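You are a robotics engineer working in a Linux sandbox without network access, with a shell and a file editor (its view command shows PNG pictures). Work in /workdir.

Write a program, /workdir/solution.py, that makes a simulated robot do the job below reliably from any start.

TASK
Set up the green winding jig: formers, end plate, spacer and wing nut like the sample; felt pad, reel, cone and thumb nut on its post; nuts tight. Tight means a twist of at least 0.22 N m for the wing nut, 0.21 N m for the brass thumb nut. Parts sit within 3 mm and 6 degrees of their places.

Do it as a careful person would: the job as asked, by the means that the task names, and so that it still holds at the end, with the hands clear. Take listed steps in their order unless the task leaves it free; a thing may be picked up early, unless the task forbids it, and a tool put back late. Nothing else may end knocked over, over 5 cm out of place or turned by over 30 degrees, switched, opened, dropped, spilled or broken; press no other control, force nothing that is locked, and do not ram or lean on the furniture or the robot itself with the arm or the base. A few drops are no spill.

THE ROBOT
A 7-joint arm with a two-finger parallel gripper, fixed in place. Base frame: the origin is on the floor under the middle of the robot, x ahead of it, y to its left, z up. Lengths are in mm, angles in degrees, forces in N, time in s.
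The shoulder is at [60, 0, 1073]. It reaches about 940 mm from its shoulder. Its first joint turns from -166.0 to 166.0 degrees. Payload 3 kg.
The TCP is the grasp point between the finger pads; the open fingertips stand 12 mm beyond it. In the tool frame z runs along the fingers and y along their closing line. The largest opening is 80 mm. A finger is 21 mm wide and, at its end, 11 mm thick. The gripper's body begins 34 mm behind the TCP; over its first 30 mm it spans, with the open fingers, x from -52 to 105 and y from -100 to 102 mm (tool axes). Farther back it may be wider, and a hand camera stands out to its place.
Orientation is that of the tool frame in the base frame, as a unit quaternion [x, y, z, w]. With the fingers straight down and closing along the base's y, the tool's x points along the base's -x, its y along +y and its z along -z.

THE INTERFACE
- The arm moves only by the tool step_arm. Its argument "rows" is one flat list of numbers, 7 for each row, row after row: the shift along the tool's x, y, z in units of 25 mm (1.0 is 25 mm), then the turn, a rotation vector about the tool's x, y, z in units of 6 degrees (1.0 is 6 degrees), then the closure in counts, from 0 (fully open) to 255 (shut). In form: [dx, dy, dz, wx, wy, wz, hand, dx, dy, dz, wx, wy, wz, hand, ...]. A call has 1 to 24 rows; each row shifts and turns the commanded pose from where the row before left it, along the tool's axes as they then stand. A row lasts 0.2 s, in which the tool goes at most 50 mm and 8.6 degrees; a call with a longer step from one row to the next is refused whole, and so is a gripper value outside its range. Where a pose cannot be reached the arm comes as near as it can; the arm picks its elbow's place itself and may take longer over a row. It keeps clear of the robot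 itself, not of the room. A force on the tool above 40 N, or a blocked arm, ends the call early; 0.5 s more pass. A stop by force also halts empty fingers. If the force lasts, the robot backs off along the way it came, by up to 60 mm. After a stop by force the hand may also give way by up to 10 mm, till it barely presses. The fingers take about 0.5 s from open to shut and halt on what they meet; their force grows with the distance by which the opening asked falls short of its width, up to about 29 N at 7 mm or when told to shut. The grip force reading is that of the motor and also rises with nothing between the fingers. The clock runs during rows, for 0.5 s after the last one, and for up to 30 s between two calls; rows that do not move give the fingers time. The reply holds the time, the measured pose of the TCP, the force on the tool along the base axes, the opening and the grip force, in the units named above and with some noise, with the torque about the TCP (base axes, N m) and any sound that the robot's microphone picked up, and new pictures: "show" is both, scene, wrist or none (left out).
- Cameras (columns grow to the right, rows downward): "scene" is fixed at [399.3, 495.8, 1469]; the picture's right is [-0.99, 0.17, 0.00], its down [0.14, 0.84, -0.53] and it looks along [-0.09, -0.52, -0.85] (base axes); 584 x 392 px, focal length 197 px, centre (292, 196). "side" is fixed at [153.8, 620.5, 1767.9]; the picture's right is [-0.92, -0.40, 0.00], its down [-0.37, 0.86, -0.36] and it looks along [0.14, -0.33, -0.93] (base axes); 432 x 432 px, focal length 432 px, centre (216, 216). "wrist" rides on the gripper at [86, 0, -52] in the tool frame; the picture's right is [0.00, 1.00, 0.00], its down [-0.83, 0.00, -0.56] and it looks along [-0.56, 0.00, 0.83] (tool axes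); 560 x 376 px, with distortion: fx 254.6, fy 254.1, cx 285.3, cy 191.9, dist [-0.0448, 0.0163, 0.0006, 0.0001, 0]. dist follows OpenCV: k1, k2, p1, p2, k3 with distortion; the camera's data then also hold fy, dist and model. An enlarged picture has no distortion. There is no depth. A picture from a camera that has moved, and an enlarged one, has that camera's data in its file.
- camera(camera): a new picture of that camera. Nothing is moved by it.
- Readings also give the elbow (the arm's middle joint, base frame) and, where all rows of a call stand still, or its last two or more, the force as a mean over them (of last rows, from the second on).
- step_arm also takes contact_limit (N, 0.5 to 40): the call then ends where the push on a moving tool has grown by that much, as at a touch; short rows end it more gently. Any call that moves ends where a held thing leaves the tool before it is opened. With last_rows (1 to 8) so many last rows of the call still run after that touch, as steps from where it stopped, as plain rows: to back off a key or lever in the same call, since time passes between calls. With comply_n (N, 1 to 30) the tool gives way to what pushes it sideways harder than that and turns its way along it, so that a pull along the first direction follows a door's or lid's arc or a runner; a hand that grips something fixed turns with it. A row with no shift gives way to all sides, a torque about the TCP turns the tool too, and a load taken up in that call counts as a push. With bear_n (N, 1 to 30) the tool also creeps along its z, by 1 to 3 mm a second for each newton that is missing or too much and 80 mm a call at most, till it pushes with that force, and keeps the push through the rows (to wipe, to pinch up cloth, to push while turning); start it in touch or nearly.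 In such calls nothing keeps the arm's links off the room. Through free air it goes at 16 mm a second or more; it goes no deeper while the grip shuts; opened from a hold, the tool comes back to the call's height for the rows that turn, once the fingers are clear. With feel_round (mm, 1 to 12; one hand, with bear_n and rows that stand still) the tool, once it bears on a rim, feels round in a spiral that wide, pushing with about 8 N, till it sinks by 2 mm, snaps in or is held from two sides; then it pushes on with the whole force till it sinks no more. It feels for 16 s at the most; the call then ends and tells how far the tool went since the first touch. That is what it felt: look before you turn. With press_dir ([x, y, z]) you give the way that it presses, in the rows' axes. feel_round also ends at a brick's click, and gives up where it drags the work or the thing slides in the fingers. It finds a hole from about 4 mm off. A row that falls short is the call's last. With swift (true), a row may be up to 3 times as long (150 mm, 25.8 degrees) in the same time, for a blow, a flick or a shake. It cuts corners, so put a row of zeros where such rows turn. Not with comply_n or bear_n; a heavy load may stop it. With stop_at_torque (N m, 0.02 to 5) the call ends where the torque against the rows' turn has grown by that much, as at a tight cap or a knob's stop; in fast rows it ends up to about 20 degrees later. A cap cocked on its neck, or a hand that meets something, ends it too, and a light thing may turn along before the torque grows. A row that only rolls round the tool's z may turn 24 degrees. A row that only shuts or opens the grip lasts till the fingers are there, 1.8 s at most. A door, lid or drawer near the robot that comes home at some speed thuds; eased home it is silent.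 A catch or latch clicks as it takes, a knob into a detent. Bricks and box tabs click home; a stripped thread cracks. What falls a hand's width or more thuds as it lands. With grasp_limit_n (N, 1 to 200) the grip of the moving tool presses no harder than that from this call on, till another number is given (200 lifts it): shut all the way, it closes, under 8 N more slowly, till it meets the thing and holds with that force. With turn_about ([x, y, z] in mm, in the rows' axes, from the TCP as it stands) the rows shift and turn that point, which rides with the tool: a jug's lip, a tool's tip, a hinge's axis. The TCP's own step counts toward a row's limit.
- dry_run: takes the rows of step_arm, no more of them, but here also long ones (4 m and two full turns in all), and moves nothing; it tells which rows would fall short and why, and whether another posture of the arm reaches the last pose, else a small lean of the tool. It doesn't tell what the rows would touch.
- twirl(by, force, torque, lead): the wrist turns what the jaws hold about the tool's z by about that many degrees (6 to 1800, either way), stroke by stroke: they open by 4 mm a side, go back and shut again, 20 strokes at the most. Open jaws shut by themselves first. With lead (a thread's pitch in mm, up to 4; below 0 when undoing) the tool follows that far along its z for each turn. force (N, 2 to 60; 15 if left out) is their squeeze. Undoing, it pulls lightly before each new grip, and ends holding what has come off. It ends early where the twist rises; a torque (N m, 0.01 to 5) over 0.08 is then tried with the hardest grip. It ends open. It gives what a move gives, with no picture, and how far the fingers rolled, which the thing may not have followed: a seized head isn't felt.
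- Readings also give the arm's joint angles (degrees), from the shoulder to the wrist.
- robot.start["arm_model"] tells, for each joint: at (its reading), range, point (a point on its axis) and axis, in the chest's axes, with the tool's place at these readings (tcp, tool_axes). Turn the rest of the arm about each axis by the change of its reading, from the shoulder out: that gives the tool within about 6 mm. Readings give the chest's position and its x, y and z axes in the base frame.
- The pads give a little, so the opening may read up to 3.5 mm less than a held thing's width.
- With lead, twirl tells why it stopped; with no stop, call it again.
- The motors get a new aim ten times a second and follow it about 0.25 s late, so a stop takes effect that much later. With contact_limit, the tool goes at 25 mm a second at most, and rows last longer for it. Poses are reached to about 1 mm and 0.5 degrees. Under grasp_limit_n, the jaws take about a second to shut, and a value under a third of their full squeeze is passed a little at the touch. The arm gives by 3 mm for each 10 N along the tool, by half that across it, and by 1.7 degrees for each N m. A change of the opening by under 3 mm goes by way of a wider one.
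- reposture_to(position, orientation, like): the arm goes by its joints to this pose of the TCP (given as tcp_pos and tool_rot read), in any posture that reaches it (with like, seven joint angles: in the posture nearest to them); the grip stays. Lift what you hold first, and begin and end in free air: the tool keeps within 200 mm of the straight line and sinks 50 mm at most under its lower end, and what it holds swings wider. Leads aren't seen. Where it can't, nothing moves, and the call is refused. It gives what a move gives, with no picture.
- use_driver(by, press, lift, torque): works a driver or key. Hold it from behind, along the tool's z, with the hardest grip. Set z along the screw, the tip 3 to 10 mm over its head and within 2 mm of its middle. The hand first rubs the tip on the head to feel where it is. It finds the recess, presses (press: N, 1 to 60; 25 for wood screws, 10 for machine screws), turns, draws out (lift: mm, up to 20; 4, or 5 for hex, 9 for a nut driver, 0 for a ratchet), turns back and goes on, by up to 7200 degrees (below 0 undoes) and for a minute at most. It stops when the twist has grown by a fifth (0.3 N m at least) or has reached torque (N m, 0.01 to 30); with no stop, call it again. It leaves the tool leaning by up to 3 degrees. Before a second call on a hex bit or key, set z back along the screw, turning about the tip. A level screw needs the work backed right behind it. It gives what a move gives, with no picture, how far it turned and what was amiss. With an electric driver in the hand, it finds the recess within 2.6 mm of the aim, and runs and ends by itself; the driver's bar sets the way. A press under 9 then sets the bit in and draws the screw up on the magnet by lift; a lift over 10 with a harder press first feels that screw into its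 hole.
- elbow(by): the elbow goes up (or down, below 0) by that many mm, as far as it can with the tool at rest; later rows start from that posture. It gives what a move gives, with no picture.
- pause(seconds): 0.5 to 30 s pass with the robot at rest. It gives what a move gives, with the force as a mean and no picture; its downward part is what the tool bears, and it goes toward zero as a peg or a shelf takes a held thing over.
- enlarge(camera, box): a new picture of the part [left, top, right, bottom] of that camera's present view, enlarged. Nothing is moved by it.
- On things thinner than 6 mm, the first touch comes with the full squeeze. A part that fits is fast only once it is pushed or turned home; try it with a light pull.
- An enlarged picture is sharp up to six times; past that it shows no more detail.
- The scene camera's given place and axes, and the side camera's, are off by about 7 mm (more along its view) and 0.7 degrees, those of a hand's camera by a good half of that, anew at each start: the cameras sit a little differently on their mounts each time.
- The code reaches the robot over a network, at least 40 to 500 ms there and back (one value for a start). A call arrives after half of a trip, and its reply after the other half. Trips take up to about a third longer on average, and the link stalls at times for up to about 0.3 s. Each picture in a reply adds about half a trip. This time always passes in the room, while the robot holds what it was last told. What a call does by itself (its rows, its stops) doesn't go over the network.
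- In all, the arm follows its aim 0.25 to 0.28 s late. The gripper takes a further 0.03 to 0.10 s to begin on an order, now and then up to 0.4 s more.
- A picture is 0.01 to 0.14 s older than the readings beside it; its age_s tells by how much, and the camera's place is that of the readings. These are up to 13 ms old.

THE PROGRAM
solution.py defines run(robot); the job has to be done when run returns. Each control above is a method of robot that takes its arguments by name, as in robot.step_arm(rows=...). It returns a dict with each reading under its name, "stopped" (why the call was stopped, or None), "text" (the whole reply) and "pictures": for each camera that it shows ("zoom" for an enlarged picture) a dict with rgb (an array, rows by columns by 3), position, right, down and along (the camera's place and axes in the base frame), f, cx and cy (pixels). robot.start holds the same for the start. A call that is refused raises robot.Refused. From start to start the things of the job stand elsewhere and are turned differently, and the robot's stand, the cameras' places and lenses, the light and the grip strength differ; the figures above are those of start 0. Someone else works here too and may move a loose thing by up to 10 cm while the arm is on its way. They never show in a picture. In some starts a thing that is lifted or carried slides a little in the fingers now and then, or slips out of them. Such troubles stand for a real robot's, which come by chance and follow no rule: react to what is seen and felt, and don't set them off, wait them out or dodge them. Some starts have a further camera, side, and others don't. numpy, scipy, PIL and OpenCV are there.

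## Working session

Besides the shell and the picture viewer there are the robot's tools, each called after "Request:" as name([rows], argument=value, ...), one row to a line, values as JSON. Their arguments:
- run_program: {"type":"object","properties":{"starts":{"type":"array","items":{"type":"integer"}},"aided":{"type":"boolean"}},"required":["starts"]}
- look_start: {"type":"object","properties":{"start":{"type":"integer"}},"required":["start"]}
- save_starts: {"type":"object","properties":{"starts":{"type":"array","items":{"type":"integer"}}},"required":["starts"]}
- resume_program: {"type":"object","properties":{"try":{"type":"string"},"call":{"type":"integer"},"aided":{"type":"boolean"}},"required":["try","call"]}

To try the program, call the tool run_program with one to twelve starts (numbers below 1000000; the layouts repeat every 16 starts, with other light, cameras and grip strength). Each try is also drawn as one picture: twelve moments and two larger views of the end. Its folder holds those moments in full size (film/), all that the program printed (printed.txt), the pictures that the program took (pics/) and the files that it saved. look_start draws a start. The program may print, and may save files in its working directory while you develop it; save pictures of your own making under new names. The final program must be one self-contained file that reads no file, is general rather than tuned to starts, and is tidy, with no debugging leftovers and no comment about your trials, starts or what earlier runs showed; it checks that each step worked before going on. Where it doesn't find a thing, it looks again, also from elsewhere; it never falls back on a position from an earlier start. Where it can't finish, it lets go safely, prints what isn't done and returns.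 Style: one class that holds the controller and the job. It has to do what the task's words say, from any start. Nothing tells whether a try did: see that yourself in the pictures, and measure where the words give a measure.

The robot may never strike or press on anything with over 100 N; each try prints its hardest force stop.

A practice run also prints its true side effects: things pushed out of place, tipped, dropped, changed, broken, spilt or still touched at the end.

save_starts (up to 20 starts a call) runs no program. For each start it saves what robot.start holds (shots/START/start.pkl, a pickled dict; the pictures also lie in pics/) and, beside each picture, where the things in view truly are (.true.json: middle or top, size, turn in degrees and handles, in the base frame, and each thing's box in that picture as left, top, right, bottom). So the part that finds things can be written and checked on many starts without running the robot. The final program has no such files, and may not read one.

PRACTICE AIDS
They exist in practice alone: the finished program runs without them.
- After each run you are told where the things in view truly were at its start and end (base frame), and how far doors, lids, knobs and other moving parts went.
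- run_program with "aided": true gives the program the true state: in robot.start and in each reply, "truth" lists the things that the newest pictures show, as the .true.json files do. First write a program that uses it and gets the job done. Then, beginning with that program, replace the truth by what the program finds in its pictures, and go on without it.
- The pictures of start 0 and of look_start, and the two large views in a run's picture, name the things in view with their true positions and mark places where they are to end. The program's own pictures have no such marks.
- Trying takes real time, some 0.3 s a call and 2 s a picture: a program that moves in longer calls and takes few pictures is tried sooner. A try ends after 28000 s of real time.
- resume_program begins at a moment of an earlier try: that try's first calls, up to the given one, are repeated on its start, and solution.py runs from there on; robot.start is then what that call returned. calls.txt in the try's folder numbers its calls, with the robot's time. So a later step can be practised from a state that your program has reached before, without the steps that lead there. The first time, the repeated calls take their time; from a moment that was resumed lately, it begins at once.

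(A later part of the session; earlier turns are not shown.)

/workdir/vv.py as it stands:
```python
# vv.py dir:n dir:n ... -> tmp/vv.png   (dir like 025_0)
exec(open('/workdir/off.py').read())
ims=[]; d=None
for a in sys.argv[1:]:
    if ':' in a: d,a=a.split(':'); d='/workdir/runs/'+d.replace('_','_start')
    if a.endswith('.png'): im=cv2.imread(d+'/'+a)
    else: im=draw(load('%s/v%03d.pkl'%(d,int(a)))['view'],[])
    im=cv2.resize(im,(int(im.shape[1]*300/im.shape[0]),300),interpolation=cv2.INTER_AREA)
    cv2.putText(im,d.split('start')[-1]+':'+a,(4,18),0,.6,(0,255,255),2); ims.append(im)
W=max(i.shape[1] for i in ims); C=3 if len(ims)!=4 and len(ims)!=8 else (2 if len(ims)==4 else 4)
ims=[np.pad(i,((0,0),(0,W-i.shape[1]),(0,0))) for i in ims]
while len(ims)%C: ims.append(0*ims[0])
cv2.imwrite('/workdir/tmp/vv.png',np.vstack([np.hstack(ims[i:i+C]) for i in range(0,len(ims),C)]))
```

Request:
run_program(starts=[184,183,82,187,188,189,190,191,194,200,201,202])

```text
start 184: the program ran to its end; ended at 1184 s after 622 calls; force stops 0; side effects: none; picture: runs/060_start184/film.png
truly, at the start (base frame, mm): largest former middle [647.0, 184.0, 767.0], turned -48.0 degrees; large former middle [506.0, 325.0, 767.0], turned -58.0 degrees; small former middle [733.0, 39.0, 767.0], turned 46.0 degrees; smallest former middle [581.0, 256.0, 767.0], turned -45.0 degrees; end plate middle [631.0, 388.0, 765.0], turned 41.0 degrees; aluminium spacer middle [694.0, 118.0, 768.0], turned 163.0 degrees; red felt pad middle [690.0, 299.0, 764.0], turned -39.0 degrees; copper reel middle [784.0, 171.0, 782.0], turned 19.0 degrees; black cone middle [495.0, 532.0, 768.0], turned -54.0 degrees; wing nut middle [538.0, 189.0, 768.0], turned -79.0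 degrees; brass thumb nut middle [540.0, 489.0, 767.0], turned 35.0 degrees
truly, at the end (base frame, mm): largest former middle [338.0, 497.0, 819.0], turned 135.0 degrees; large former middle [338.0, 496.0, 834.0], turned -45.0 degrees; small former middle [338.0, 496.0, 849.0], turned 135.0 degrees; smallest former middle [338.0, 496.0, 864.0], turned -45.0 degrees; end plate middle [338.0, 496.0, 877.0], turned 135.0 degrees; aluminium spacer middle [338.0, 497.0, 890.0], turned -154.0 degrees; red felt pad middle [423.0, 411.0, 784.0], turned 122.0 degrees; copper reel middle [423.0, 412.0, 810.0], turned 78.0 degrees; black cone middle [423.0, 412.0, 834.0], turned -132.0 degrees; wing nut middle [338.0, 496.0, 906.0], turned -52.0 degrees; brass thumb nut middle [423.0, 412.0, 849.0], turned -138.0 degrees; cone holder middle [262.0, 573.0, 768.0], turned 45.0 degrees; plastic tub middle [679.0, 594.0, 803.0], turned 135.0 degrees; parts tray middle [496.0, 708.0, 772.0], turned 135.0 degrees; sample former set middle [230.0, 675.0, 823.0], turned -45.0 degrees
The largest former slipped out of the fingers.
The jig is set up and both nuts are tight.

start 183: the program ran to its end; ended at 762 s after 443 calls; force stops 0; side effects: none; picture: runs/060_start183/film.png
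truly, at the start (base frame, mm): largest former middle [181.0, -638.0, 767.0], turned -128.0 degrees; large former middle [367.0, -425.0, 767.0], turned -96.0 degrees; small former middle [98.0, -708.0, 767.0], turned 70.0 degrees; smallest former middle [237.0, -538.0, 767.0], turned 132.0 degrees; end plate middle [553.0, -447.0, 765.0], turned 57.0 degrees; aluminium spacer middle [288.0, -613.0, 768.0], turned 13.0 degrees; red felt pad middle [392.0, -631.0, 764.0], turned -63.0 degrees; copper reel middle [202.0, -770.0, 782.0], turned -140.0 degrees; black cone middle [447.0, -526.0, 768.0], turned 74.0 degrees; wing nut middle [337.0, -678.0, 768.0], turned -3.0 degrees; brass thumb nut middle [571.0, -363.0, 767.0], turned 144.0 degrees
truly, at the end (base frame, mm): largest former middle [532.0, -303.0, 819.0], turned -135.0 degrees; large former middle [532.0, -303.0, 834.0], turned -135.0 degrees; small former middle [532.0, -303.0, 849.0], turned 45.0 degrees; smallest former middle [532.0, -303.0, 864.0], turned -135.0 degrees; end plate middle [532.0, -303.0, 877.0], turned 46.0 degrees; aluminium spacer middle [532.0, -302.0, 890.0], turned 50.0 degrees; red felt pad middle [447.0, -387.0, 784.0], turned -14.0 degrees; copper reel middle [447.0, -387.0, 810.0], turned -89.0 degrees; black cone middle [447.0, -388.0, 834.0], turned 80.0 degrees; wing nut middle [532.0, -303.0, 906.0], turned 28.0 degrees; brass thumb nut middle [447.0, -387.0, 849.0], turned 46.0 degrees; cone holder middle [608.0, -226.0, 768.0], turned -45.0 degrees; plastic tub middle [629.0, -643.0, 803.0], turned 45.0 degrees; parts tray middle [742.0, -460.0, 772.0], turned 45.0 degrees; sample former set middle [711.0, -194.0, 823.0], turned -135.0 degrees
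The jig is set up and both nuts are tight.

start 82: the program ran to its end; ended at 1163 s after 603 calls; force stops 0; side effects: none; picture: runs/060_start82/film.png
truly, at the start (base frame, mm): largest former middle [701.0, -307.0, 767.0], turned -93.0 degrees; large former middle [825.0, -70.0, 767.0], turned -59.0 degrees; small former middle [691.0, -468.0, 767.0], turned 180.0 degrees; smallest former middle [689.0, -166.0, 767.0], turned 83.0 degrees; end plate middle [807.0, 100.0, 765.0], turned -162.0 degrees; aluminium spacer middle [697.0, -98.0, 768.0], turned 125.0 degrees; red felt pad middle [773.0, -495.0, 764.0], turned -141.0 degrees; copper reel middle [791.0, -415.0, 782.0], turned -82.0 degrees; black cone middle [844.0, 62.0, 773.0], turned 53.0 degrees; wing nut middle [798.0, -222.0, 768.0], turned 49.0 degrees; brass thumb nut middle [768.0, 186.0, 767.0], turned -114.0 degrees
truly, at the end (base frame, mm): largest former middle [690.0, 112.0, 819.0], turned -90.0 degrees; large former middle [690.0, 112.0, 834.0], turned -90.0 degrees; small former middle [690.0, 112.0, 849.0], turned -90.0 degrees; smallest former middle [690.0, 112.0, 864.0], turned 90.0 degrees; end plate middle [690.0, 112.0, 877.0], turned -90.0 degrees; aluminium spacer middle [690.0, 111.0, 890.0], turned 146.0 degrees; red felt pad middle [690.0, -8.0, 784.0], turned 79.0 degrees; copper reel middle [690.0, -8.0, 810.0], turned 56.0 degrees; black cone middle [690.0, -8.0, 834.0], turned -152.0 degrees; wing nut middle [690.0, 112.0, 906.0], turned 99.0 degrees; brass thumb nut middle [690.0, -8.0, 849.0], turned -6.0 degrees; cone holder middle [690.0, 220.0, 768.0], turned 0.0 degrees; plastic tub middle [1000.0, -60.0, 803.0], turned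 90.0 degrees; parts tray middle [950.0, 150.0, 772.0], turned 90.0 degrees; sample former set middle [740.0, 315.0, 823.0], turned -90.0 degrees
The cone slipped out of the fingers.
The jig is set up and both nuts are tight.

start 187: the program ran to its end; ended at 708 s after 430 calls; force stops 0; side effects: none; picture: runs/060_start187/film.png
truly, at the start (base frame, mm): largest former middle [403.0, 199.0, 767.0], turned -38.0 degrees; large former middle [259.0, 356.0, 767.0], turned -125.0 degrees; small former middle [491.0, 98.0, 767.0], turned 27.0 degrees; smallest former middle [352.0, 289.0, 767.0], turned -43.0 degrees; end plate middle [337.0, 461.0, 765.0], turned -132.0 degrees; aluminium spacer middle [187.0, 624.0, 768.0], turned -146.0 degrees; red felt pad middle [555.0, 164.0, 764.0], turned 22.0 degrees; copper reel middle [427.0, 369.0, 782.0], turned -113.0 degrees; black cone middle [279.0, 536.0, 768.0], turned -20.0 degrees; wing nut middle [503.0, 248.0, 768.0], turned 93.0 degrees; brass thumb nut middle [133.0, 651.0, 767.0], turned -80.0 degrees; oil can middle [633.0, 293.0, 853.0], turned 155.0 degrees
truly, at the end (base frame, mm): largest former middle [91.0, 532.0, 819.0], turned -45.0 degrees; large former middle [91.0, 532.0, 834.0], turned -45.0 degrees; small former middle [90.0, 532.0, 849.0], turned 135.0 degrees; smallest former middle [91.0, 532.0, 864.0], turned -45.0 degrees; end plate middle [91.0, 532.0, 876.0], turned -45.0 degrees; aluminium spacer middle [91.0, 532.0, 889.0], turned -141.0 degrees; red felt pad middle [175.0, 446.0, 784.0], turned 81.0 degrees; copper reel middle [176.0, 447.0, 810.0], turned -62.0 degrees; black cone middle [175.0, 447.0, 834.0], turned 7.0 degrees; wing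 nut middle [91.0, 532.0, 906.0], turned 114.0 degrees; brass thumb nut middle [175.0, 447.0, 849.0], turned -124.0 degrees; cone holder middle [14.0, 608.0, 768.0], turned 45.0 degrees; plastic tub middle [431.0, 629.0, 803.0], turned 135.0 degrees; parts tray middle [247.0, 742.0, 772.0], turned 135.0 degrees; sample former set middle [-18.0, 711.0, 823.0], turned -45.0 degrees
The jig is set up and both nuts are tight.

start 188: the program ran to its end; ended at 844 s after 475 calls; force stops 0; side effects: none; picture: runs/060_start188/film.png
truly, at the start (base frame, mm): largest former middle [427.0, 576.0, 767.0], turned -4.0 degrees; large former middle [316.0, 739.0, 767.0], turned -48.0 degrees; small former middle [532.0, 658.0, 767.0], turned -3.0 degrees; smallest former middle [306.0, 577.0, 767.0], turned -6.0 degrees; end plate middle [199.0, 743.0, 765.0], turned 175.0 degrees; aluminium spacer middle [185.0, 662.0, 768.0], turned -155.0 degrees; red felt pad middle [445.0, 691.0, 764.0], turned 118.0 degrees; copper reel middle [602.0, 535.0, 782.0], turned 12.0 degrees; black cone middle [141.0, 515.0, 768.0], turned 124.0 degrees; wing nut middle [523.0, 532.0, 768.0], turned 132.0 degrees; brass thumb nut middle [80.0, 692.0, 767.0], turned 51.0 degrees; cone holder middle [-120.0, 590.0, 768.0], turned 90.0 degrees; sample former set middle [-215.0, 640.0, 823.0], turned 0.0 degrees
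truly, at the end (base frame, mm): largest former middle [-12.0, 590.0, 819.0], turned 0.0 degrees; large former middle [-12.0, 590.0, 834.0], turned 0.0 degrees; small former middle [-12.0, 590.0, 849.0], turned 0.0 degrees; smallest former middle [-12.0, 590.0, 864.0], turned 0.0 degrees; end plate middle [-12.0, 590.0, 877.0], turned 180.0 degrees; aluminium spacer middle [-12.0, 590.0, 890.0], turned -137.0 degrees; red felt pad middle [108.0, 590.0, 784.0], turned -132.0 degrees; copper reel middle [109.0, 589.0, 810.0], turned 147.0 degrees; black cone middle [108.0, 590.0, 834.0], turned 150.0 degrees; wing nut middle [-12.0, 590.0, 906.0], turned 140.0 degrees; brass thumb nut middle [108.0, 590.0, 849.0], turned 38.0 degrees; cone holder middle [-120.0, 590.0, 768.0], turned 90.0 degrees; plastic tub middle [160.0, 900.0, 803.0], turned 180.0 degrees; parts tray middle [-50.0, 850.0, 772.0], turned 180.0 degrees; sample former set middle [-215.0, 640.0, 823.0], turned 0.0 degrees
The reel slipped out of the fingers.
The jig is set up and both nuts are tight.

start 189: the program ran to its end; ended at 858 s after 446 calls; force stops 0; side effects: none; picture: runs/060_start189/film.png
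truly, at the start (base frame, mm): largest former middle [599.0, 107.0, 767.0], turned -51.0 degrees; large former middle [429.0, 237.0, 767.0], turned 104.0 degrees; small former middle [665.0, 29.0, 767.0], turned -58.0 degrees; smallest former middle [566.0, 217.0, 767.0], turned -50.0 degrees; end plate middle [448.0, 420.0, 765.0], turned 9.0 degrees; aluminium spacer middle [315.0, 256.0, 768.0], turned 38.0 degrees; red felt pad middle [652.0, 199.0, 764.0], turned -45.0 degrees; copper reel middle [556.0, 334.0, 782.0], turned -138.0 degrees; black cone middle [350.0, 527.0, 768.0], turned 57.0 degrees; wing nut middle [522.0, 148.0, 768.0], turned 157.0 degrees; brass thumb nut middle [91.0, 525.0, 767.0], turned 105.0 degrees; sample former set middle [159.0, 605.0, 823.0], turned -45.0 degrees; cone holder middle [191.0, 502.0, 768.0], turned 45.0 degrees
truly, at the end (base frame, mm): largest former middle [267.0, 426.0, 819.0], turned -46.0 degrees; large former middle [268.0, 426.0, 834.0], turned 135.0 degrees; small former middle [267.0, 426.0, 849.0], turned -46.0 degrees; smallest former middle [267.0, 426.0, 864.0], turned -46.0 degrees; end plate middle [267.0, 426.0, 877.0], turned -45.0 degrees; aluminium spacer middle [268.0, 426.0, 890.0], turned 51.0 degrees; red felt pad middle [352.0, 341.0, 784.0], turned 87.0 degrees; copper reel middle [352.0, 341.0, 810.0], turned -87.0 degrees; black cone middle [352.0, 340.0, 834.0], turned 27.0 degrees; wing nut middle [267.0, 426.0, 906.0], turned -60.0 degrees; brass thumb nut middle [352.0, 341.0, 849.0], turned -84.0 degrees; cone holder middle [191.0, 502.0, 768.0], turned 45.0 degrees; plastic tub middle [608.0, 523.0, 803.0], turned 135.0 degrees; parts tray middle [424.0, 636.0, 772.0], turned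 135.0 degrees; sample former set middle [159.0, 605.0, 823.0], turned -45.0 degrees
The jig is set up and both nuts are tight.

start 190: the program ran to its end; ended at 945 s after 525 calls; force stops 0; side effects: none; picture: runs/060_start190/film.png
truly, at the start (base frame, mm): largest former middle [239.0, -636.0, 767.0], turned -134.0 degrees; large former middle [418.0, -482.0, 767.0], turned 103.0 degrees; small former middle [154.0, -716.0, 767.0], turned -89.0 degrees; smallest former middle [355.0, -575.0, 767.0], turned -132.0 degrees; end plate middle [626.0, -440.0, 765.0], turned 68.0 degrees; aluminium spacer middle [268.0, -553.0, 768.0], turned -53.0 degrees; red felt pad middle [530.0, -518.0, 764.0], turned 5.0 degrees; copper reel middle [300.0, -762.0, 782.0], turned -134.0 degrees; black cone middle [469.0, -327.0, 768.0], turned -38.0 degrees; wing nut middle [459.0, -596.0, 768.0], turned 88.0 degrees; brass thumb nut middle [650.0, -437.0, 777.0], turned -128.0 degrees; cone holder middle [643.0, -262.0, 768.0], turned -45.0 degrees
truly, at the end (base frame, mm): largest former middle [567.0, -338.0, 819.0], turned -134.0 degrees; large former middle [567.0, -338.0, 834.0], turned 45.0 degrees; small former middle [567.0, -338.0, 849.0], turned 45.0 degrees; smallest former middle [567.0, -338.0, 864.0], turned -135.0 degrees; end plate middle [567.0, -338.0, 877.0], turned 45.0 degrees; aluminium spacer middle [566.0, -338.0, 890.0], turned -20.0 degrees; red felt pad middle [482.0, -423.0, 784.0], turned 73.0 degrees; copper reel middle [482.0, -423.0, 810.0], turned -36.0 degrees; black cone middle [482.0, -423.0, 834.0], turned -80.0 degrees; wing nut middle [567.0, -338.0, 906.0], turned -155.0 degrees; brass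 thumb nut middle [482.0, -423.0, 849.0], turned 102.0 degrees; cone holder middle [643.0, -262.0, 768.0], turned -45.0 degrees; plastic tub middle [665.0, -679.0, 803.0], turned 45.0 degrees; parts tray middle [778.0, -495.0, 772.0], turned 45.0 degrees; sample former set middle [746.0, -230.0, 823.0], turned -135.0 degrees
The large former slipped out of the fingers.
The cone slipped out of the fingers.
The jig is set up and both nuts are tight.

start 191: the program ran to its end; ended at 976 s after 496 calls; force stops 0; side effects: none; picture: runs/060_start191/film.png
truly, at the start (base frame, mm): largest former middle [620.0, -293.0, 767.0], turned -96.0 degrees; large former middle [569.0, -76.0, 767.0], turned -17.0 degrees; small former middle [782.0, -142.0, 767.0], turned -133.0 degrees; smallest former middle [632.0, -198.0, 767.0], turned -91.0 degrees; end plate middle [787.0, -25.0, 765.0], turned -61.0 degrees; aluminium spacer middle [726.0, 152.0, 768.0], turned 101.0 degrees; red felt pad middle [588.0, -430.0, 764.0], turned 3.0 degrees; copper reel middle [727.0, -360.0, 782.0], turned -91.0 degrees; black cone middle [588.0, 151.0, 780.0], turned 6.0 degrees; wing nut middle [725.0, -461.0, 768.0], turned -159.0 degrees; brass thumb nut middle [681.0, 230.0, 772.0], turned 126.0 degrees
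truly, at the end (base frame, mm): largest former middle [640.0, 162.0, 819.0], turned -90.0 degrees; large former middle [640.0, 162.0, 834.0], turned 90.0 degrees; small former middle [640.0, 162.0, 849.0], turned -90.0 degrees; smallest former middle [640.0, 162.0, 864.0], turned -90.0 degrees; end plate middle [640.0, 162.0, 877.0], turned -90.0 degrees; aluminium spacer middle [640.0, 163.0, 889.0], turned 108.0 degrees; red felt pad middle [640.0, 42.0, 784.0], turned 52.0 degrees; copper reel middle [640.0, 43.0, 810.0], turned -30.0 degrees; black cone middle [640.0, 42.0, 834.0], turned 166.0 degrees; wing nut middle [640.0, 162.0, 906.0], turned -126.0 degrees; brass thumb nut middle [640.0, 42.0, 849.0], turned 57.0 degrees; cone holder middle [640.0, 270.0, 768.0], turned 0.0 degrees; plastic tub middle [950.0, -10.0, 803.0], turned 90.0 degrees; parts tray middle [900.0, 200.0, 772.0], turned 90.0 degrees; sample former set middle [690.0, 365.0, 823.0], turned -90.0 degrees
The jig is set up and both nuts are tight.

start 194: the program ran to its end; ended at 1077 s after 556 calls; force stops 0; side effects: none; picture: runs/060_start194/film.png
truly, at the start (base frame, mm): largest former middle [701.0, -307.0, 767.0], turned -93.0 degrees; large former middle [825.0, -70.0, 767.0], turned -59.0 degrees; small former middle [691.0, -468.0, 767.0], turned 180.0 degrees; smallest former middle [689.0, -166.0, 767.0], turned 83.0 degrees; end plate middle [807.0, 100.0, 765.0], turned -162.0 degrees; aluminium spacer middle [697.0, -98.0, 768.0], turned 125.0 degrees; red felt pad middle [773.0, -495.0, 764.0], turned -141.0 degrees; copper reel middle [791.0, -415.0, 782.0], turned -82.0 degrees; black cone middle [844.0, 62.0, 773.0], turned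 53.0 degrees; wing nut middle [798.0, -222.0, 768.0], turned 49.0 degrees; brass thumb nut middle [768.0, 186.0, 767.0], turned -114.0 degrees
truly, at the end (base frame, mm): largest former middle [690.0, 112.0, 819.0], turned -91.0 degrees; large former middle [690.0, 112.0, 834.0], turned -90.0 degrees; small former middle [690.0, 112.0, 849.0], turned -90.0 degrees; smallest former middle [690.0, 112.0, 864.0], turned 90.0 degrees; end plate middle [690.0, 112.0, 877.0], turned -90.0 degrees; aluminium spacer middle [690.0, 112.0, 890.0], turned 140.0 degrees; red felt pad middle [689.0, -7.0, 784.0], turned -40.0 degrees; copper reel middle [690.0, -8.0, 810.0], turned 60.0 degrees; black cone middle [690.0, -8.0, 834.0], turned 21.0 degrees; wing nut middle [690.0, 112.0, 906.0], turned 99.0 degrees; brass thumb nut middle [690.0, -8.0, 849.0], turned -79.0 degrees; cone holder middle [690.0, 220.0, 768.0], turned 0.0 degrees; plastic tub middle [1000.0, -60.0, 803.0], turned 90.0 degrees; parts tray middle [950.0, 150.0, 772.0], turned 90.0 degrees; sample former set middle [740.0, 315.0, 823.0], turned -90.0 degrees
The jig is set up and both nuts are tight.

start 200: the program ran to its end; ended at 679 s after 398 calls; force stops 0; side effects: none; picture: runs/060_start200/film.png
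truly, at the start (base frame, mm): largest former middle [647.0, 184.0, 767.0], turned -48.0 degrees; large former middle [506.0, 325.0, 767.0], turned -58.0 degrees; small former middle [733.0, 39.0, 767.0], turned 46.0 degrees; smallest former middle [581.0, 256.0, 767.0], turned -45.0 degrees; end plate middle [631.0, 388.0, 765.0], turned 41.0 degrees; aluminium spacer middle [694.0, 118.0, 768.0], turned 163.0 degrees; red felt pad middle [690.0, 299.0, 764.0], turned -39.0 degrees; copper reel middle [784.0, 171.0, 782.0], turned 19.0 degrees; black cone middle [495.0, 532.0, 768.0], turned -54.0 degrees; wing nut middle [538.0, 189.0, 768.0], turned -79.0 degrees; brass thumb nut middle [540.0, 489.0, 767.0], turned 35.0 degrees
truly, at the end (base frame, mm): largest former middle [338.0, 496.0, 819.0], turned -45.0 degrees; large former middle [338.0, 496.0, 834.0], turned -45.0 degrees; small former middle [338.0, 496.0, 849.0], turned 135.0 degrees; smallest former middle [338.0, 496.0, 864.0], turned -45.0 degrees; end plate middle [338.0, 496.0, 877.0], turned 135.0 degrees; aluminium spacer middle [338.0, 496.0, 890.0], turned -143.0 degrees; red felt pad middle [423.0, 412.0, 784.0], turned 121.0 degrees; copper reel middle [423.0, 411.0, 810.0], turned 68.0 degrees; black cone middle [423.0, 411.0, 834.0], turned -5.0 degrees; wing nut middle [338.0, 496.0, 906.0], turned -54.0 degrees; brass thumb nut middle [423.0, 412.0, 849.0], turned 143.0 degrees; cone holder middle [262.0, 573.0, 768.0], turned 45.0 degrees; plastic tub middle [679.0, 594.0, 803.0], turned 135.0 degrees; parts tray middle [495.0, 707.0, 772.0], turned 135.0 degrees; sample former set middle [230.0, 675.0, 823.0], turned -45.0 degrees
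The jig is set up and both nuts are tight.

start 201: the program ran to its end; ended at 892 s after 457 calls; force stops 0; side effects: none; picture: runs/060_start201/film.png
truly, at the start (base frame, mm): largest former middle [745.0, 142.0, 767.0], turned -45.0 degrees; large former middle [567.0, 245.0, 767.0], turned -123.0 degrees; small former middle [828.0, 40.0, 767.0], turned -5.0 degrees; smallest former middle [694.0, 289.0, 767.0], turned -59.0 degrees; end plate middle [587.0, 499.0, 765.0], turned -137.0 degrees; aluminium spacer middle [519.0, 541.0, 768.0], turned -152.0 degrees; red felt pad middle [837.0, 286.0, 764.0], turned 97.0 degrees; copper reel middle [629.0, 373.0, 782.0], turned 145.0 degrees; black cone middle [469.0, 594.0, 768.0], turned 177.0 degrees; wing nut middle [874.0, 145.0, 768.0], turned 172.0 degrees; brass thumb nut middle [415.0, 396.0, 770.0], turned -114.0 degrees
truly, at the end (base frame, mm): largest former middle [444.0, 461.0, 819.0], turned -45.0 degrees; large former middle [444.0, 461.0, 834.0], turned -45.0 degrees; small former middle [444.0, 461.0, 849.0], turned -45.0 degrees; smallest former middle [444.0, 461.0, 864.0], turned -45.0 degrees; end plate middle [444.0, 461.0, 877.0], turned -45.0 degrees; aluminium spacer middle [445.0, 461.0, 890.0], turned -154.0 degrees; red felt pad middle [530.0, 376.0, 784.0], turned -79.0 degrees; copper reel middle [529.0, 376.0, 810.0], turned 153.0 degrees; black cone middle [529.0, 376.0, 834.0], turned -101.0 degrees; wing nut middle [444.0, 461.0, 906.0], turned -56.0 degrees; brass thumb nut middle [529.0, 376.0, 849.0], turned -36.0 degrees; cone holder middle [368.0, 537.0, 768.0], turned 45.0 degrees; plastic tub middle [785.0, 559.0, 803.0],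 turned 135.0 degrees; parts tray middle [601.0, 672.0, 772.0], turned 135.0 degrees; sample former set middle [336.0, 640.0, 823.0], turned -45.0 degrees
The jig is set up and both nuts are tight.

start 202: the program ran to its end; ended at 1713 s after 797 calls; force stops 0; side effects: none; picture: runs/060_start202/film.png
truly, at the start (base frame, mm): largest former middle [615.0, 286.0, 767.0], turned -44.0 degrees; large former middle [515.0, 374.0, 767.0], turned 119.0 degrees; small former middle [737.0, 136.0, 767.0], turned 4.0 degrees; smallest former middle [595.0, 486.0, 767.0], turned -47.0 degrees; end plate middle [541.0, 561.0, 765.0], turned 142.0 degrees; aluminium spacer middle [474.0, 598.0, 768.0], turned -136.0 degrees; red felt pad middle [689.0, 361.0, 764.0], turned -73.0 degrees; copper reel middle [826.0, 226.0, 782.0], turned 138.0 degrees; black cone middle [327.0, 704.0, 768.0], turned -135.0 degrees; wing nut middle [634.0, 208.0, 768.0], turned 27.0 degrees; brass thumb nut middle [473.0, 630.0, 767.0], turned -24.0 degrees
truly, at the end (base frame, mm): largest former middle [338.0, 567.0, 819.0], turned -45.0 degrees; large former middle [338.0, 567.0, 834.0], turned 135.0 degrees; small former middle [338.0, 567.0, 849.0], turned 135.0 degrees; smallest former middle [338.0, 567.0, 864.0], turned -45.0 degrees; end plate middle [338.0, 567.0, 877.0], turned 135.0 degrees; aluminium spacer middle [338.0, 567.0, 890.0], turned -134.0 degrees; red felt pad middle [423.0, 482.0, 784.0], turned 86.0 degrees; copper reel middle [423.0, 482.0, 810.0], turned -39.0 degrees; black cone middle [423.0, 482.0, 834.0], turned 162.0 degrees; wing nut middle [338.0, 567.0, 906.0], turned -71.0 degrees; brass thumb nut middle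 [423.0, 482.0, 849.0], turned 97.0 degrees; cone holder middle [262.0, 643.0, 768.0], turned 45.0 degrees; plastic tub middle [658.0, 695.0, 803.0], turned 118.0 degrees; parts tray middle [495.0, 778.0, 772.0], turned 135.0 degrees; sample former set middle [230.0, 746.0, 823.0], turned -45.0 degrees
The largest former slipped out of the fingers.
The jig is set up and both nuts are tight.
```

```bash
cd /workdir && python3 sm.py runs/060_start202 runs/060_start184 runs/060_start82 runs/060_start194 | cut -c1-900; grep -c blocked runs/060_start*/log.txt | grep -v ":0"; grep -nE "> (install|pick_up|draw|set_down|put_on|find )|< (look_again|examine |choose|lower|way_out|landing)|STOPTEXT" runs/060_start202/log.txt | sed -E 's/ hold=<[^>]*>//; s/cpu.*//; s/the commanded.*//' | cut -c1-150 | awk '/install largest/{f=1} f' | head -150
```

```text
start202 survey x x |clear p(cone) x set_down |largeforme p DROP put_on_pin-FAIL x find p put_on_pin-FAIL x set_down p f |largeforme p f |smallforme p f |smallforme PICKFAIL x find p |endplate p |space p f |wingnut p f run_down |feltpad p |reel p x set_down p |cone PICKFAIL x find PICKFAIL PICKFAIL x find PICKFAIL X X X X X X survey x find PICKFAIL x find PICKFAIL x find PICKFAIL x find PICKFAIL x find PICKFAIL x find PICKFAIL x find PICKFAIL x find PICKFAIL x find p f |thumbnut p run_down ||T wingnut |wingnut |wingnut ||T thumbnut |thumbnut |thumbnut END real 2417 cpu 338
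start184 survey |clear |largeforme p DROP put_on_pin-FAIL X X X x find p x set_down PICKFAIL x find p f |largeforme p f |smallforme p |smallforme p f |endplate p f |space p f |wingnut p run_down |feltpad p f |reel p |cone PICKFAIL X X X X X X survey x find p x set_down p x set_down p x set_down p f |thumbnut p run_down ||T wingnut |wingnut |wingnut ||T thumbnut |thumbnut |thumbnut END real 1622 cpu 138
start82 survey X x |clear p(cone) REFUSED x set_down PICKFAIL(cone) x find p(cone) DROP set_down x find p(cone) x set_down p(thumbnut) x set_down p(endplate) x set_down |largeforme p |largeforme p |smallforme p f |smallforme p f |endplate p |space p |wingnut p run_down |feltpad p DROP x set_down p f |reel p x set_down p |cone p x set_down p x set_down p |thumbnut p run_down ||T wingnut |wingnut |wingnut ||T thumbnut |thumbnut |thumbnut END real 1672 cpu 180
start194 survey X x |clear PICKFAIL(cone) PICKFAIL(cone) PICKFAIL(cone) x find p(cone) x set_down p(thumbnut) x set_down p(endplate) x set_down |largeforme p |largeforme p f |smallforme p f |smallforme p |endplate p |space p f |wingnut p run_down |feltpad p x set_down PICKFAIL x find p |reel p x set_down p |cone p x set_down p f |thumbnut p f run_down ||T wingnut |wingnut |wingnut ||T thumbnut |thumbnut |thumbnut END real 1621 cpu 179
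362:     > install largest former 
365:       > pick_up largest former 
367:         < choose {tool=<616.0 286.8 776.1 y-134.3 t0.0> span=56.00 opening=70.00 cost=0.44} 
378:         < look_again [{frame=<615.6 286.9 760.1 y-134.4 t0.0> support=0.78 evidence=293.15} view36] 
384:         < lower -0.02 
388:       > put_on_pin  
395:             STOPTEXT stopped in row 10: the held thing left the tool; 
402:       > find largest former 
468:           < examine True 
473:       > pick_up largest former 
475:         < choose {tool=<602.7 357.6 775.5 y34.8 t2.2> span=92.24 opening=80 cost=7.69} 
486:         < look_again [{frame=<590.2 350.2 762.0 y-121.2 t2.6> support=0.68 evidence=216.52} view44] 
492:         < lower 0.37 
496:       > put_on_pin  
519:       > set_down  
528:           < choose {tool=<632.1 302.8 774.3 y25.2 t1.2> opening=68.70 cost=0.11} 
529:         < landing <632.1 302.8 774.3 y25.2 t1.2> 
540:             STOPTEXT stopped in row 10: the force on the tool changed by as much as was asked; 
541:         < lower 1.26 
594:         < examine True 
598:       > pick_up largest former 
600:         < choose {tool=<605.5 289.6 776.1 y-156.4 t0.0> span=56.00 opening=70.00 cost=0.44} 
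611:         < look_again [{frame=<605.0 289.5 760.1 y-156.4 t0.0> support=0.81 evidence=312.13} view49] 
617:         < lower 0.18 
621:       > put_on_pin  
648:               STOPTEXT stopped in row 9: the force on the tool changed by as much as was asked; 
650:               STOPTEXT stopped in row 2: the force on the tool changed by as much as was asked; 
651:           < lower 15.98 
653:             STOPTEXT stopped in row 4: it sank and bears again, or is held from two sides; 
667:         < look_again [{frame=<339.5 567.7 812.1 y-134.9 t0.0> support=0.83 evidence=344.84} view51] 
674:     > install large former 
677:       > pick_up large former 
679:         < choose {tool=<516.0 374.3 776.1 y-150.8 t0.0> span=48.00 opening=62.00 cost=0.00} 
692:         < look_again [{frame=<507.7 379.6 760.1 y-146.2 t0.0> support=0.84 evidence=307.39} view52] 
698:         < lower 0.08 
702:       > put_on_pin  
729:               STOPTEXT stopped in row 10: the force on the tool changed by as much as was asked; 
731:               STOPTEXT stopped in row 2: the force on the tool changed by as much as was asked; 
732:           < lower 15.98 
734:             STOPTEXT stopped in row 4: it sank and bears again, or is held from two sides; 
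748:         < look_again [{frame=<339.0 567.6 827.1 y-135.3 t0.0> support=0.79 evidence=279.69} view54] 
755:     > install small former 
758:       > pick_up small former 
760:         < choose {tool=<738.3 136.7 776.1 y-86.3 t0.0> span=40.00 opening=54.00 cost=0.00} 
773:         < look_again [{frame=<738.0 136.3 760.1 y-86.5 t0.0> support=0.79 evidence=246.32} view55] 
779:         < lower -0.12 
783:       > put_on_pin  
811:               STOPTEXT stopped in row 3: the force on the tool changed by as much as was asked; 
813:               STOPTEXT stopped in row 8: the force on the tool changed by as much as was asked; 
814:           < lower 17.18 
816:             STOPTEXT stopped in row 4: it sank and bears again, or is held from two sides; 
830:         < look_again [{frame=<339.2 568.2 842.1 y-135.3 t0.0> support=0.81 evidence=257.24} view57] 
837:     > install smallest former 
840:       > pick_up smallest former 
842:         < choose {tool=<595.9 486.8 776.1 y-136.6 t0.0> span=32.00 opening=46.00 cost=0.44} 
855:         < look_again [{frame=<595.6 491.3 775.1 y-141.0 t0.0> support=0.06 evidence=-96.71} view58] 
857:       > find smallest former 
925:           < examine True 
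930:       > pick_up smallest former 
932:         < choose {tool=<574.0 394.4 776.1 y-139.6 t0.0> span=32.00 opening=46.00 cost=2.19} 
943:         < look_again [{frame=<584.1 403.5 760.1 y-139.5 t0.0> support=0.82 evidence=218.44} view66] 
949:         < lower 0.28 
953:       > put_on_pin  
980:               STOPTEXT stopped in row 10: the force on the tool changed by as much as was asked; 
983:           < lower 0.58 
995:         < look_again [{frame=<338.9 567.3 857.1 y-135.0 t0.0> support=0.79 evidence=208.90} view68] 
1002:     > install end plate 
1005:       > pick_up end plate 
1007:         < choose {tool=<542.5 561.7 773.6 y-128.0 t0.0> span=46.00 opening=60.00 cost=1.23} 
1019:         < look_again [{frame=<542.3 561.6 760.1 y-128.1 t0.0> support=0.74 evidence=122.84} view69] 
1025:         < lower -0.72 
1029:       > put_on_pin  
1057:           < lower 0.31 
1069:         < look_again [{frame=<338.9 567.4 872.1 y-135.0 t0.0> support=0.83 evidence=146.36} view71] 
1076:     > install spacer 
1079:       > pick_up spacer 
1081:         < choose {tool=<471.0 594.4 775.1 y-133.4 t0.0> span=21.49 opening=35.49 cost=7.15} 
1093:         < look_again [{frame=<474.6 598.2 760.1 y61.6 t0.0> support=0.83 evidence=67.73} view72] 
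1099:         < lower 0.08 
1103:       > put_on_pin  
1130:               STOPTEXT stopped in row 3: the force on the tool changed by as much as was asked; 
1132:               STOPTEXT stopped in row 2: the force on the tool changed by as much as was asked; 
1133:           < lower 25.70 
1135:             STOPTEXT stopped in row 4: it sank and bears again, or is held from two sides; 
1149:         < look_again [{frame=<337.6 566.0 884.1 y-134.9 t0.0> support=0.93 evidence=72.93} view74] 
1156:     > install wing nut 
1159:       > pick_up wing nut 
1161:         < choose {tool=<635.7 208.3 773.6 y27.2 t0.0> span=15.80 opening=29.80 cost=0.00} 
1174:         < look_again [{frame=<636.5 208.7 760.1 y26.8 t0.0> support=0.88 evidence=96.81} view75] 
1180:         < lower -1.02 
1184:       > put_on_pin  
1211:               STOPTEXT stopped in row 2: the force on the tool changed by as much as was asked; 
1213:               STOPTEXT stopped in row 1: the force on the tool changed by as much as was asked; 
1214:           < lower 1.90 
1216:             STOPTEXT stopped in row 4: it sank and bears again, or is held from two sides; 
1230:         < look_again [{frame=<336.6 565.6 908.1 y-114.5 t0.0> support=0.82 evidence=87.23} view77] 
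1251:           < lower -0.41 
1325:             < look_again [{frame=<338.1 565.9 902.1 y-122.1 t0.0> support=0.85 evidence=91.97} view78] 
1334:     > install felt pad 
1337:       > pick_up felt pad 
1339:         < choose {tool=<690.8 361.5 773.6 y136.3 t0.0> span=44.30 opening=58.30 cost=0.00} 
1351:         < look_again [{frame=<690.0 362.0 760.1 y136.3 t0.0> support=0.85 evidence=110.26} view79] 
1357:         < lower -0.12 
1361:       > put_on_pin  
1389:           < lower -0.92 
1401:         < look_again [{frame=<424.3 482.9 780.1 y-134.9 t0.0> support=0.86 evidence=105.72} view81] 
1408:     > install reel 
1411:       > pick_up reel 
1413:         < choose {tool=<826.8 226.5 798.1 y-105.0 t10.0> span=54.23 opening=68.23 cost=4.50} 
1425:         < look_again [{frame=<826.7 225.7 760.1 y135.0 t0.0> support=0.74 evidence=209.68} view82] 
1431:         < lower -0.22 
1435:       > set_down  
1444:           < choose {tool=<733.3 190.2 798.9 y-104.9 t10.0> opening=67.60 cost=0.00} 
1445:         < landing <733.3 190.2 798.9 y-104.9 t10.0> 
1457:         < lower 0.20 
1492:         < examine True 
1496:       > pick_up reel 
1498:         < choose {tool=<734.4 191.2 798.1 y106.9 t0.0> span=54.23 opening=68.23 cost=0.00} 
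1508:         < look_again [{frame=<733.5 191.4 760.1 y1.9 t0.0> support=0.63 evidence=146.83} view86] 
1514:         < lower -0.22 
1518:       > put_on_pin  
1547:           < lower -0.71 
1559:         < look_again [{frame=<424.8 482.5 788.1 y-134.9 t0.0> support=0.77 evidence=213.80} view88] 
1566:     > install cone 
1569:       > pick_up cone 
1571:         < choose {tool=<621.7 402.4 779.1 y-169.2 t0.0> span=28.12 opening=42.12 cost=0.00} 
1584:         < look_again [{frame=<620.0 396.1 760.1 y-4.2 t0.0> support=0.10 evidence=-40.08} view89] 
1586:       > find cone 
1654:           < examine True 
1659:       > pick_up cone 
1661:         < choose {tool=<768.4 519.7 787.9 y-56.6 t31.5> span=37.61 opening=44.61 cost=140.68} 
1672:         < look_again [{frame=<767.7 526.2 774.2 y118.4 t90.2> support=0.95 evidence=103.71} view97] 
1678:             STOPTEXT stopped in row 18: the force on the tool changed by as much as was asked; 
1680:             STOPTEXT stopped in row 2: the force on the tool changed by as much as was asked; 
1681:         < lower 8.36 
1685:       > pick_up cone 
1687:         < choose {tool=<768.2 519.9 787.9 y123.4 t31.5> span=37.61 opening=44.61 cost=141.47} 
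1688:         > draw_clear cone array 
1692:           < way_out <-28.4 -34.9 0.0 y0.0 t0.0> 
1694:           < choose {tool=<772.2 516.1 803.8 y23.9 t44.0> opening=0 cost=120.61} 
1707:           < lower 1.83 
1714:       > find cone 
1775:           < examine True 
1780:       > pick_up cone 
1782:         < choose {tool=<754.6 512.3 786.5 y135.2 t30.0> span=37.01 opening=51.01 cost=132.31} 
1793:         < look_again [{frame=<751.9 517.2 774.1 y-45.1 t89.5> support=0.90 evidence=100.26} view103] 
1799:             STOPTEXT stopped in row 7: the force on the tool changed by as much as was asked; 
1801:             STOPTEXT stopped in row 1: the force on the tool changed by as much as was asked; 
1802:         < lower 2.18 
1808:       > find cone 
```

View /workdir/runs/060_start202/film.png

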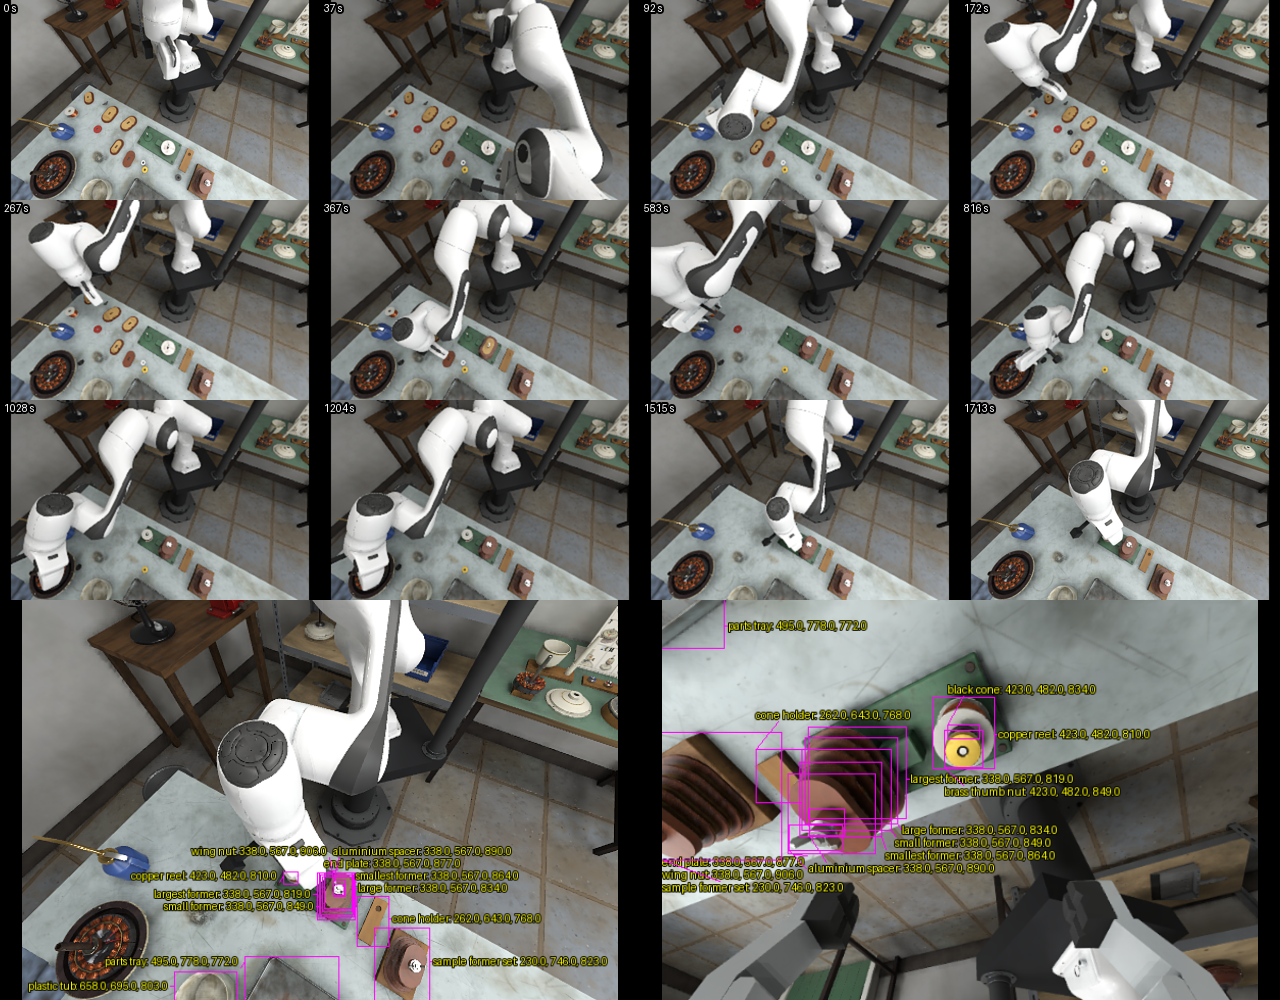

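```bash
cd /workdir && grep -nE "> (install|pick_up|draw|set_down|put_on)|< (look_again|choose|lower|way_out|landing)|STOPTEXT|bear_n" runs/060_start202/log.txt | sed -E 's/ hold=<[^>]*>//; s/cpu.*//; s/the commanded.*//; s/.press_dir[^}]*//; s/stopped in row//; s/the force on the tool changed by as much as was asked/touch/' | cut -c1-150 | awk -F: '$1>1776' | head -100; python3 vv.py 060_202:97 98 102 103 107 108 
```

```text
1780:       > pick_up cone 
1782:         < choose {tool=<754.6 512.3 786.5 y135.2 t30.0> span=37.01 opening=51.01 cost=132.31} 
1793:         < look_again [{frame=<751.9 517.2 774.1 y-45.1 t89.5> support=0.90 evidence=100.26} view103] 
1799:             STOPTEXT  7: touch; 
1801:             STOPTEXT  1: touch; 
1802:         < lower 2.18 
2152:       > pick_up cone 
2154:         < choose None 
2155:         > draw_clear cone array 
2159:           < way_out <-44.5 6.7 0.0 y0.0 t0.0> 
2161:           < choose {tool=<784.0 533.8 803.8 y24.4 t44.0> opening=0 cost=143.92} 
2171:               STOPTEXT  16: touch; 
2173:               STOPTEXT  2: touch; 
2174:           < lower 9.94 
2244:       > pick_up cone 
2246:         < choose None 
2247:         > draw_clear cone array 
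2251:           < way_out <-44.5 6.7 0.0 y0.0 t0.0> 
2253:           < choose {tool=<783.5 533.3 803.8 y24.4 t44.0> opening=0 cost=163.13} 
2263:               STOPTEXT  16: touch; 
2265:               STOPTEXT  2: touch; 
2266:           < lower 9.50 
2333:       > pick_up cone 
2335:         < choose None 
2336:         > draw_clear cone array 
2340:           < way_out <-44.5 6.7 0.0 y0.0 t0.0> 
2342:           < choose {tool=<783.9 534.0 803.8 y24.4 t44.0> opening=0 cost=183.92} 
2352:               STOPTEXT  16: touch; 
2354:               STOPTEXT  2: touch; 
2355:           < lower 9.13 
2423:       > pick_up cone 
2425:         < choose None 
2426:         > draw_clear cone array 
2430:           < way_out <-44.5 6.7 0.0 y0.0 t0.0> 
2432:           < choose {tool=<783.6 534.0 803.8 y24.4 t44.0> opening=0 cost=203.14} 
2442:               STOPTEXT  16: touch; 
2444:               STOPTEXT  2: touch; 
2445:           < lower 8.13 
2513:       > pick_up cone 
2515:         < choose None 
2516:         > draw_clear cone array 
2520:           < way_out <-44.5 6.7 0.0 y0.0 t0.0> 
2522:           < choose {tool=<783.7 534.2 803.8 y24.4 t44.0> opening=0 cost=223.92} 
2532:               STOPTEXT  16: touch; 
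2534:               STOPTEXT  2: touch; 
2535:           < lower 6.93 
2604:       > pick_up cone 
2606:         < choose None 
2607:         > draw_clear cone array 
2611:           < way_out <-44.5 6.7 0.0 y0.0 t0.0> 
2613:           < choose {tool=<783.6 534.1 803.8 y24.4 t44.0> opening=0 cost=243.92} 
2623:               STOPTEXT  16: touch; 
2625:               STOPTEXT  2: touch; 
2626:           < lower 5.83 
2694:       > pick_up cone 
2696:         < choose None 
2697:         > draw_clear cone array 
2701:           < way_out <-44.5 6.7 0.0 y0.0 t0.0> 
2703:           < choose {tool=<783.5 534.1 803.8 y24.4 t44.0> opening=0 cost=263.14} 
2713:               STOPTEXT  16: touch; 
2715:               STOPTEXT  1: touch; 
2716:           < lower 3.94 
2717:           #595 step 8 {'bear_n': 6, } t1313 <737.6 541.2 792.9 y24.5 t44.2> F [-0.1, -0.5, 1.1] Tz -0.01 w 0.1 23.4 q [43, 73, -11, 59, -27, 7, 
2758:       > pick_up cone 
2760:         < choose {tool=<765.1 544.0 782.8 y35.1 t128.0> span=28.12 opening=42.12 cost=69.76} 
2761:         > draw_clear cone array 
2765:           < way_out <-41.6 17.1 0.0 y0.0 t0.0> 
2767:           < choose {tool=<765.8 544.5 791.9 y37.6 t37.0> opening=0 cost=151.42} 
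2777:               STOPTEXT  15: touch; 
2779:               STOPTEXT  1: touch; 
2780:           < lower 2.80 
2781:           #614 step 8 {'bear_n': 6, } t1376 <722.9 560.6 776.3 y37.6 t37.0> F [0.7, -0.5, 0.3] Tz 0.01 w 0.0 24.1 q [40, 75, 0, 55, -8, 13, -171
2851:       > pick_up cone 
2853:         < choose {tool=<758.7 550.0 785.4 y178.6 t36.9> span=33.96 opening=47.96 cost=64.74} 
2864:         < look_again [{frame=<765.6 554.9 763.8 y-145.6 t37.2> support=0.94 evidence=60.81} view176] 
2870:             STOPTEXT  9: touch; 
2871:         < lower -0.33 
2875:       > put_on_pin  
2903:               STOPTEXT  3: touch; 
2905:               STOPTEXT  4: touch; 
2906:           < lower 17.96 
2907:           #641 step 4 {'bear_n': 8, 'feel_round': 3} t1438 <420.2 487.6 849.9 y-64.7 t0.7> F [-1.5, 0.8, 0.4] Tz 0.03 w 26.1 31.6 q [27, 31, 28,
2908:             STOPTEXT  4: it sank and bears again, or is held from two sides; 
2922:         < look_again [{frame=<424.4 482.3 826.1 y-134.9 t0.0> support=0.93 evidence=87.40} view178] 
2929:     > install thumb nut 
2932:       > pick_up thumb nut 
2934:         < choose {tool=<474.1 630.5 777.6 y-125.0 t0.0> span=28.12 opening=42.12 cost=4.60} 
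2947:         < look_again [{frame=<473.5 629.8 760.1 y130.0 t0.0> support=0.83 evidence=77.92} view179] 
2953:         < lower -0.32 
2957:       > put_on_pin  
2985:           < lower 0.77 
2986:           #658 step 24 {'bear_n': 3} t1468 <422.7 481.8 866.4 y-110.9 t0.1> F [-4.7, -3.1, 1.7] Tz 0.01 w 28.1 32.2 q [48, 26, 5, 116, -3, 39, -
2999:         < look_again [{frame=<423.5 481.4 850.1 y-134.9 t0.0> support=0.84 evidence=79.46} view181] 
3020:           < lower 0.68 
3110:             < look_again [{frame=<424.2 482.7 844.1 y-134.9 t0.0> support=0.88 evidence=85.68} view182] 
3120:       > install wing nut 
3138:         < lower -0.76 
3184:           STOPTEXT  3: the torque grew by the amount asked; 
3202:           STOPTEXT  18: the torque grew by the amount asked; 
3214:           < look_again [{frame=<339.0 566.4 898.1 y-71.0 t0.0> support=0.88 evidence=91.42} view183] 
```

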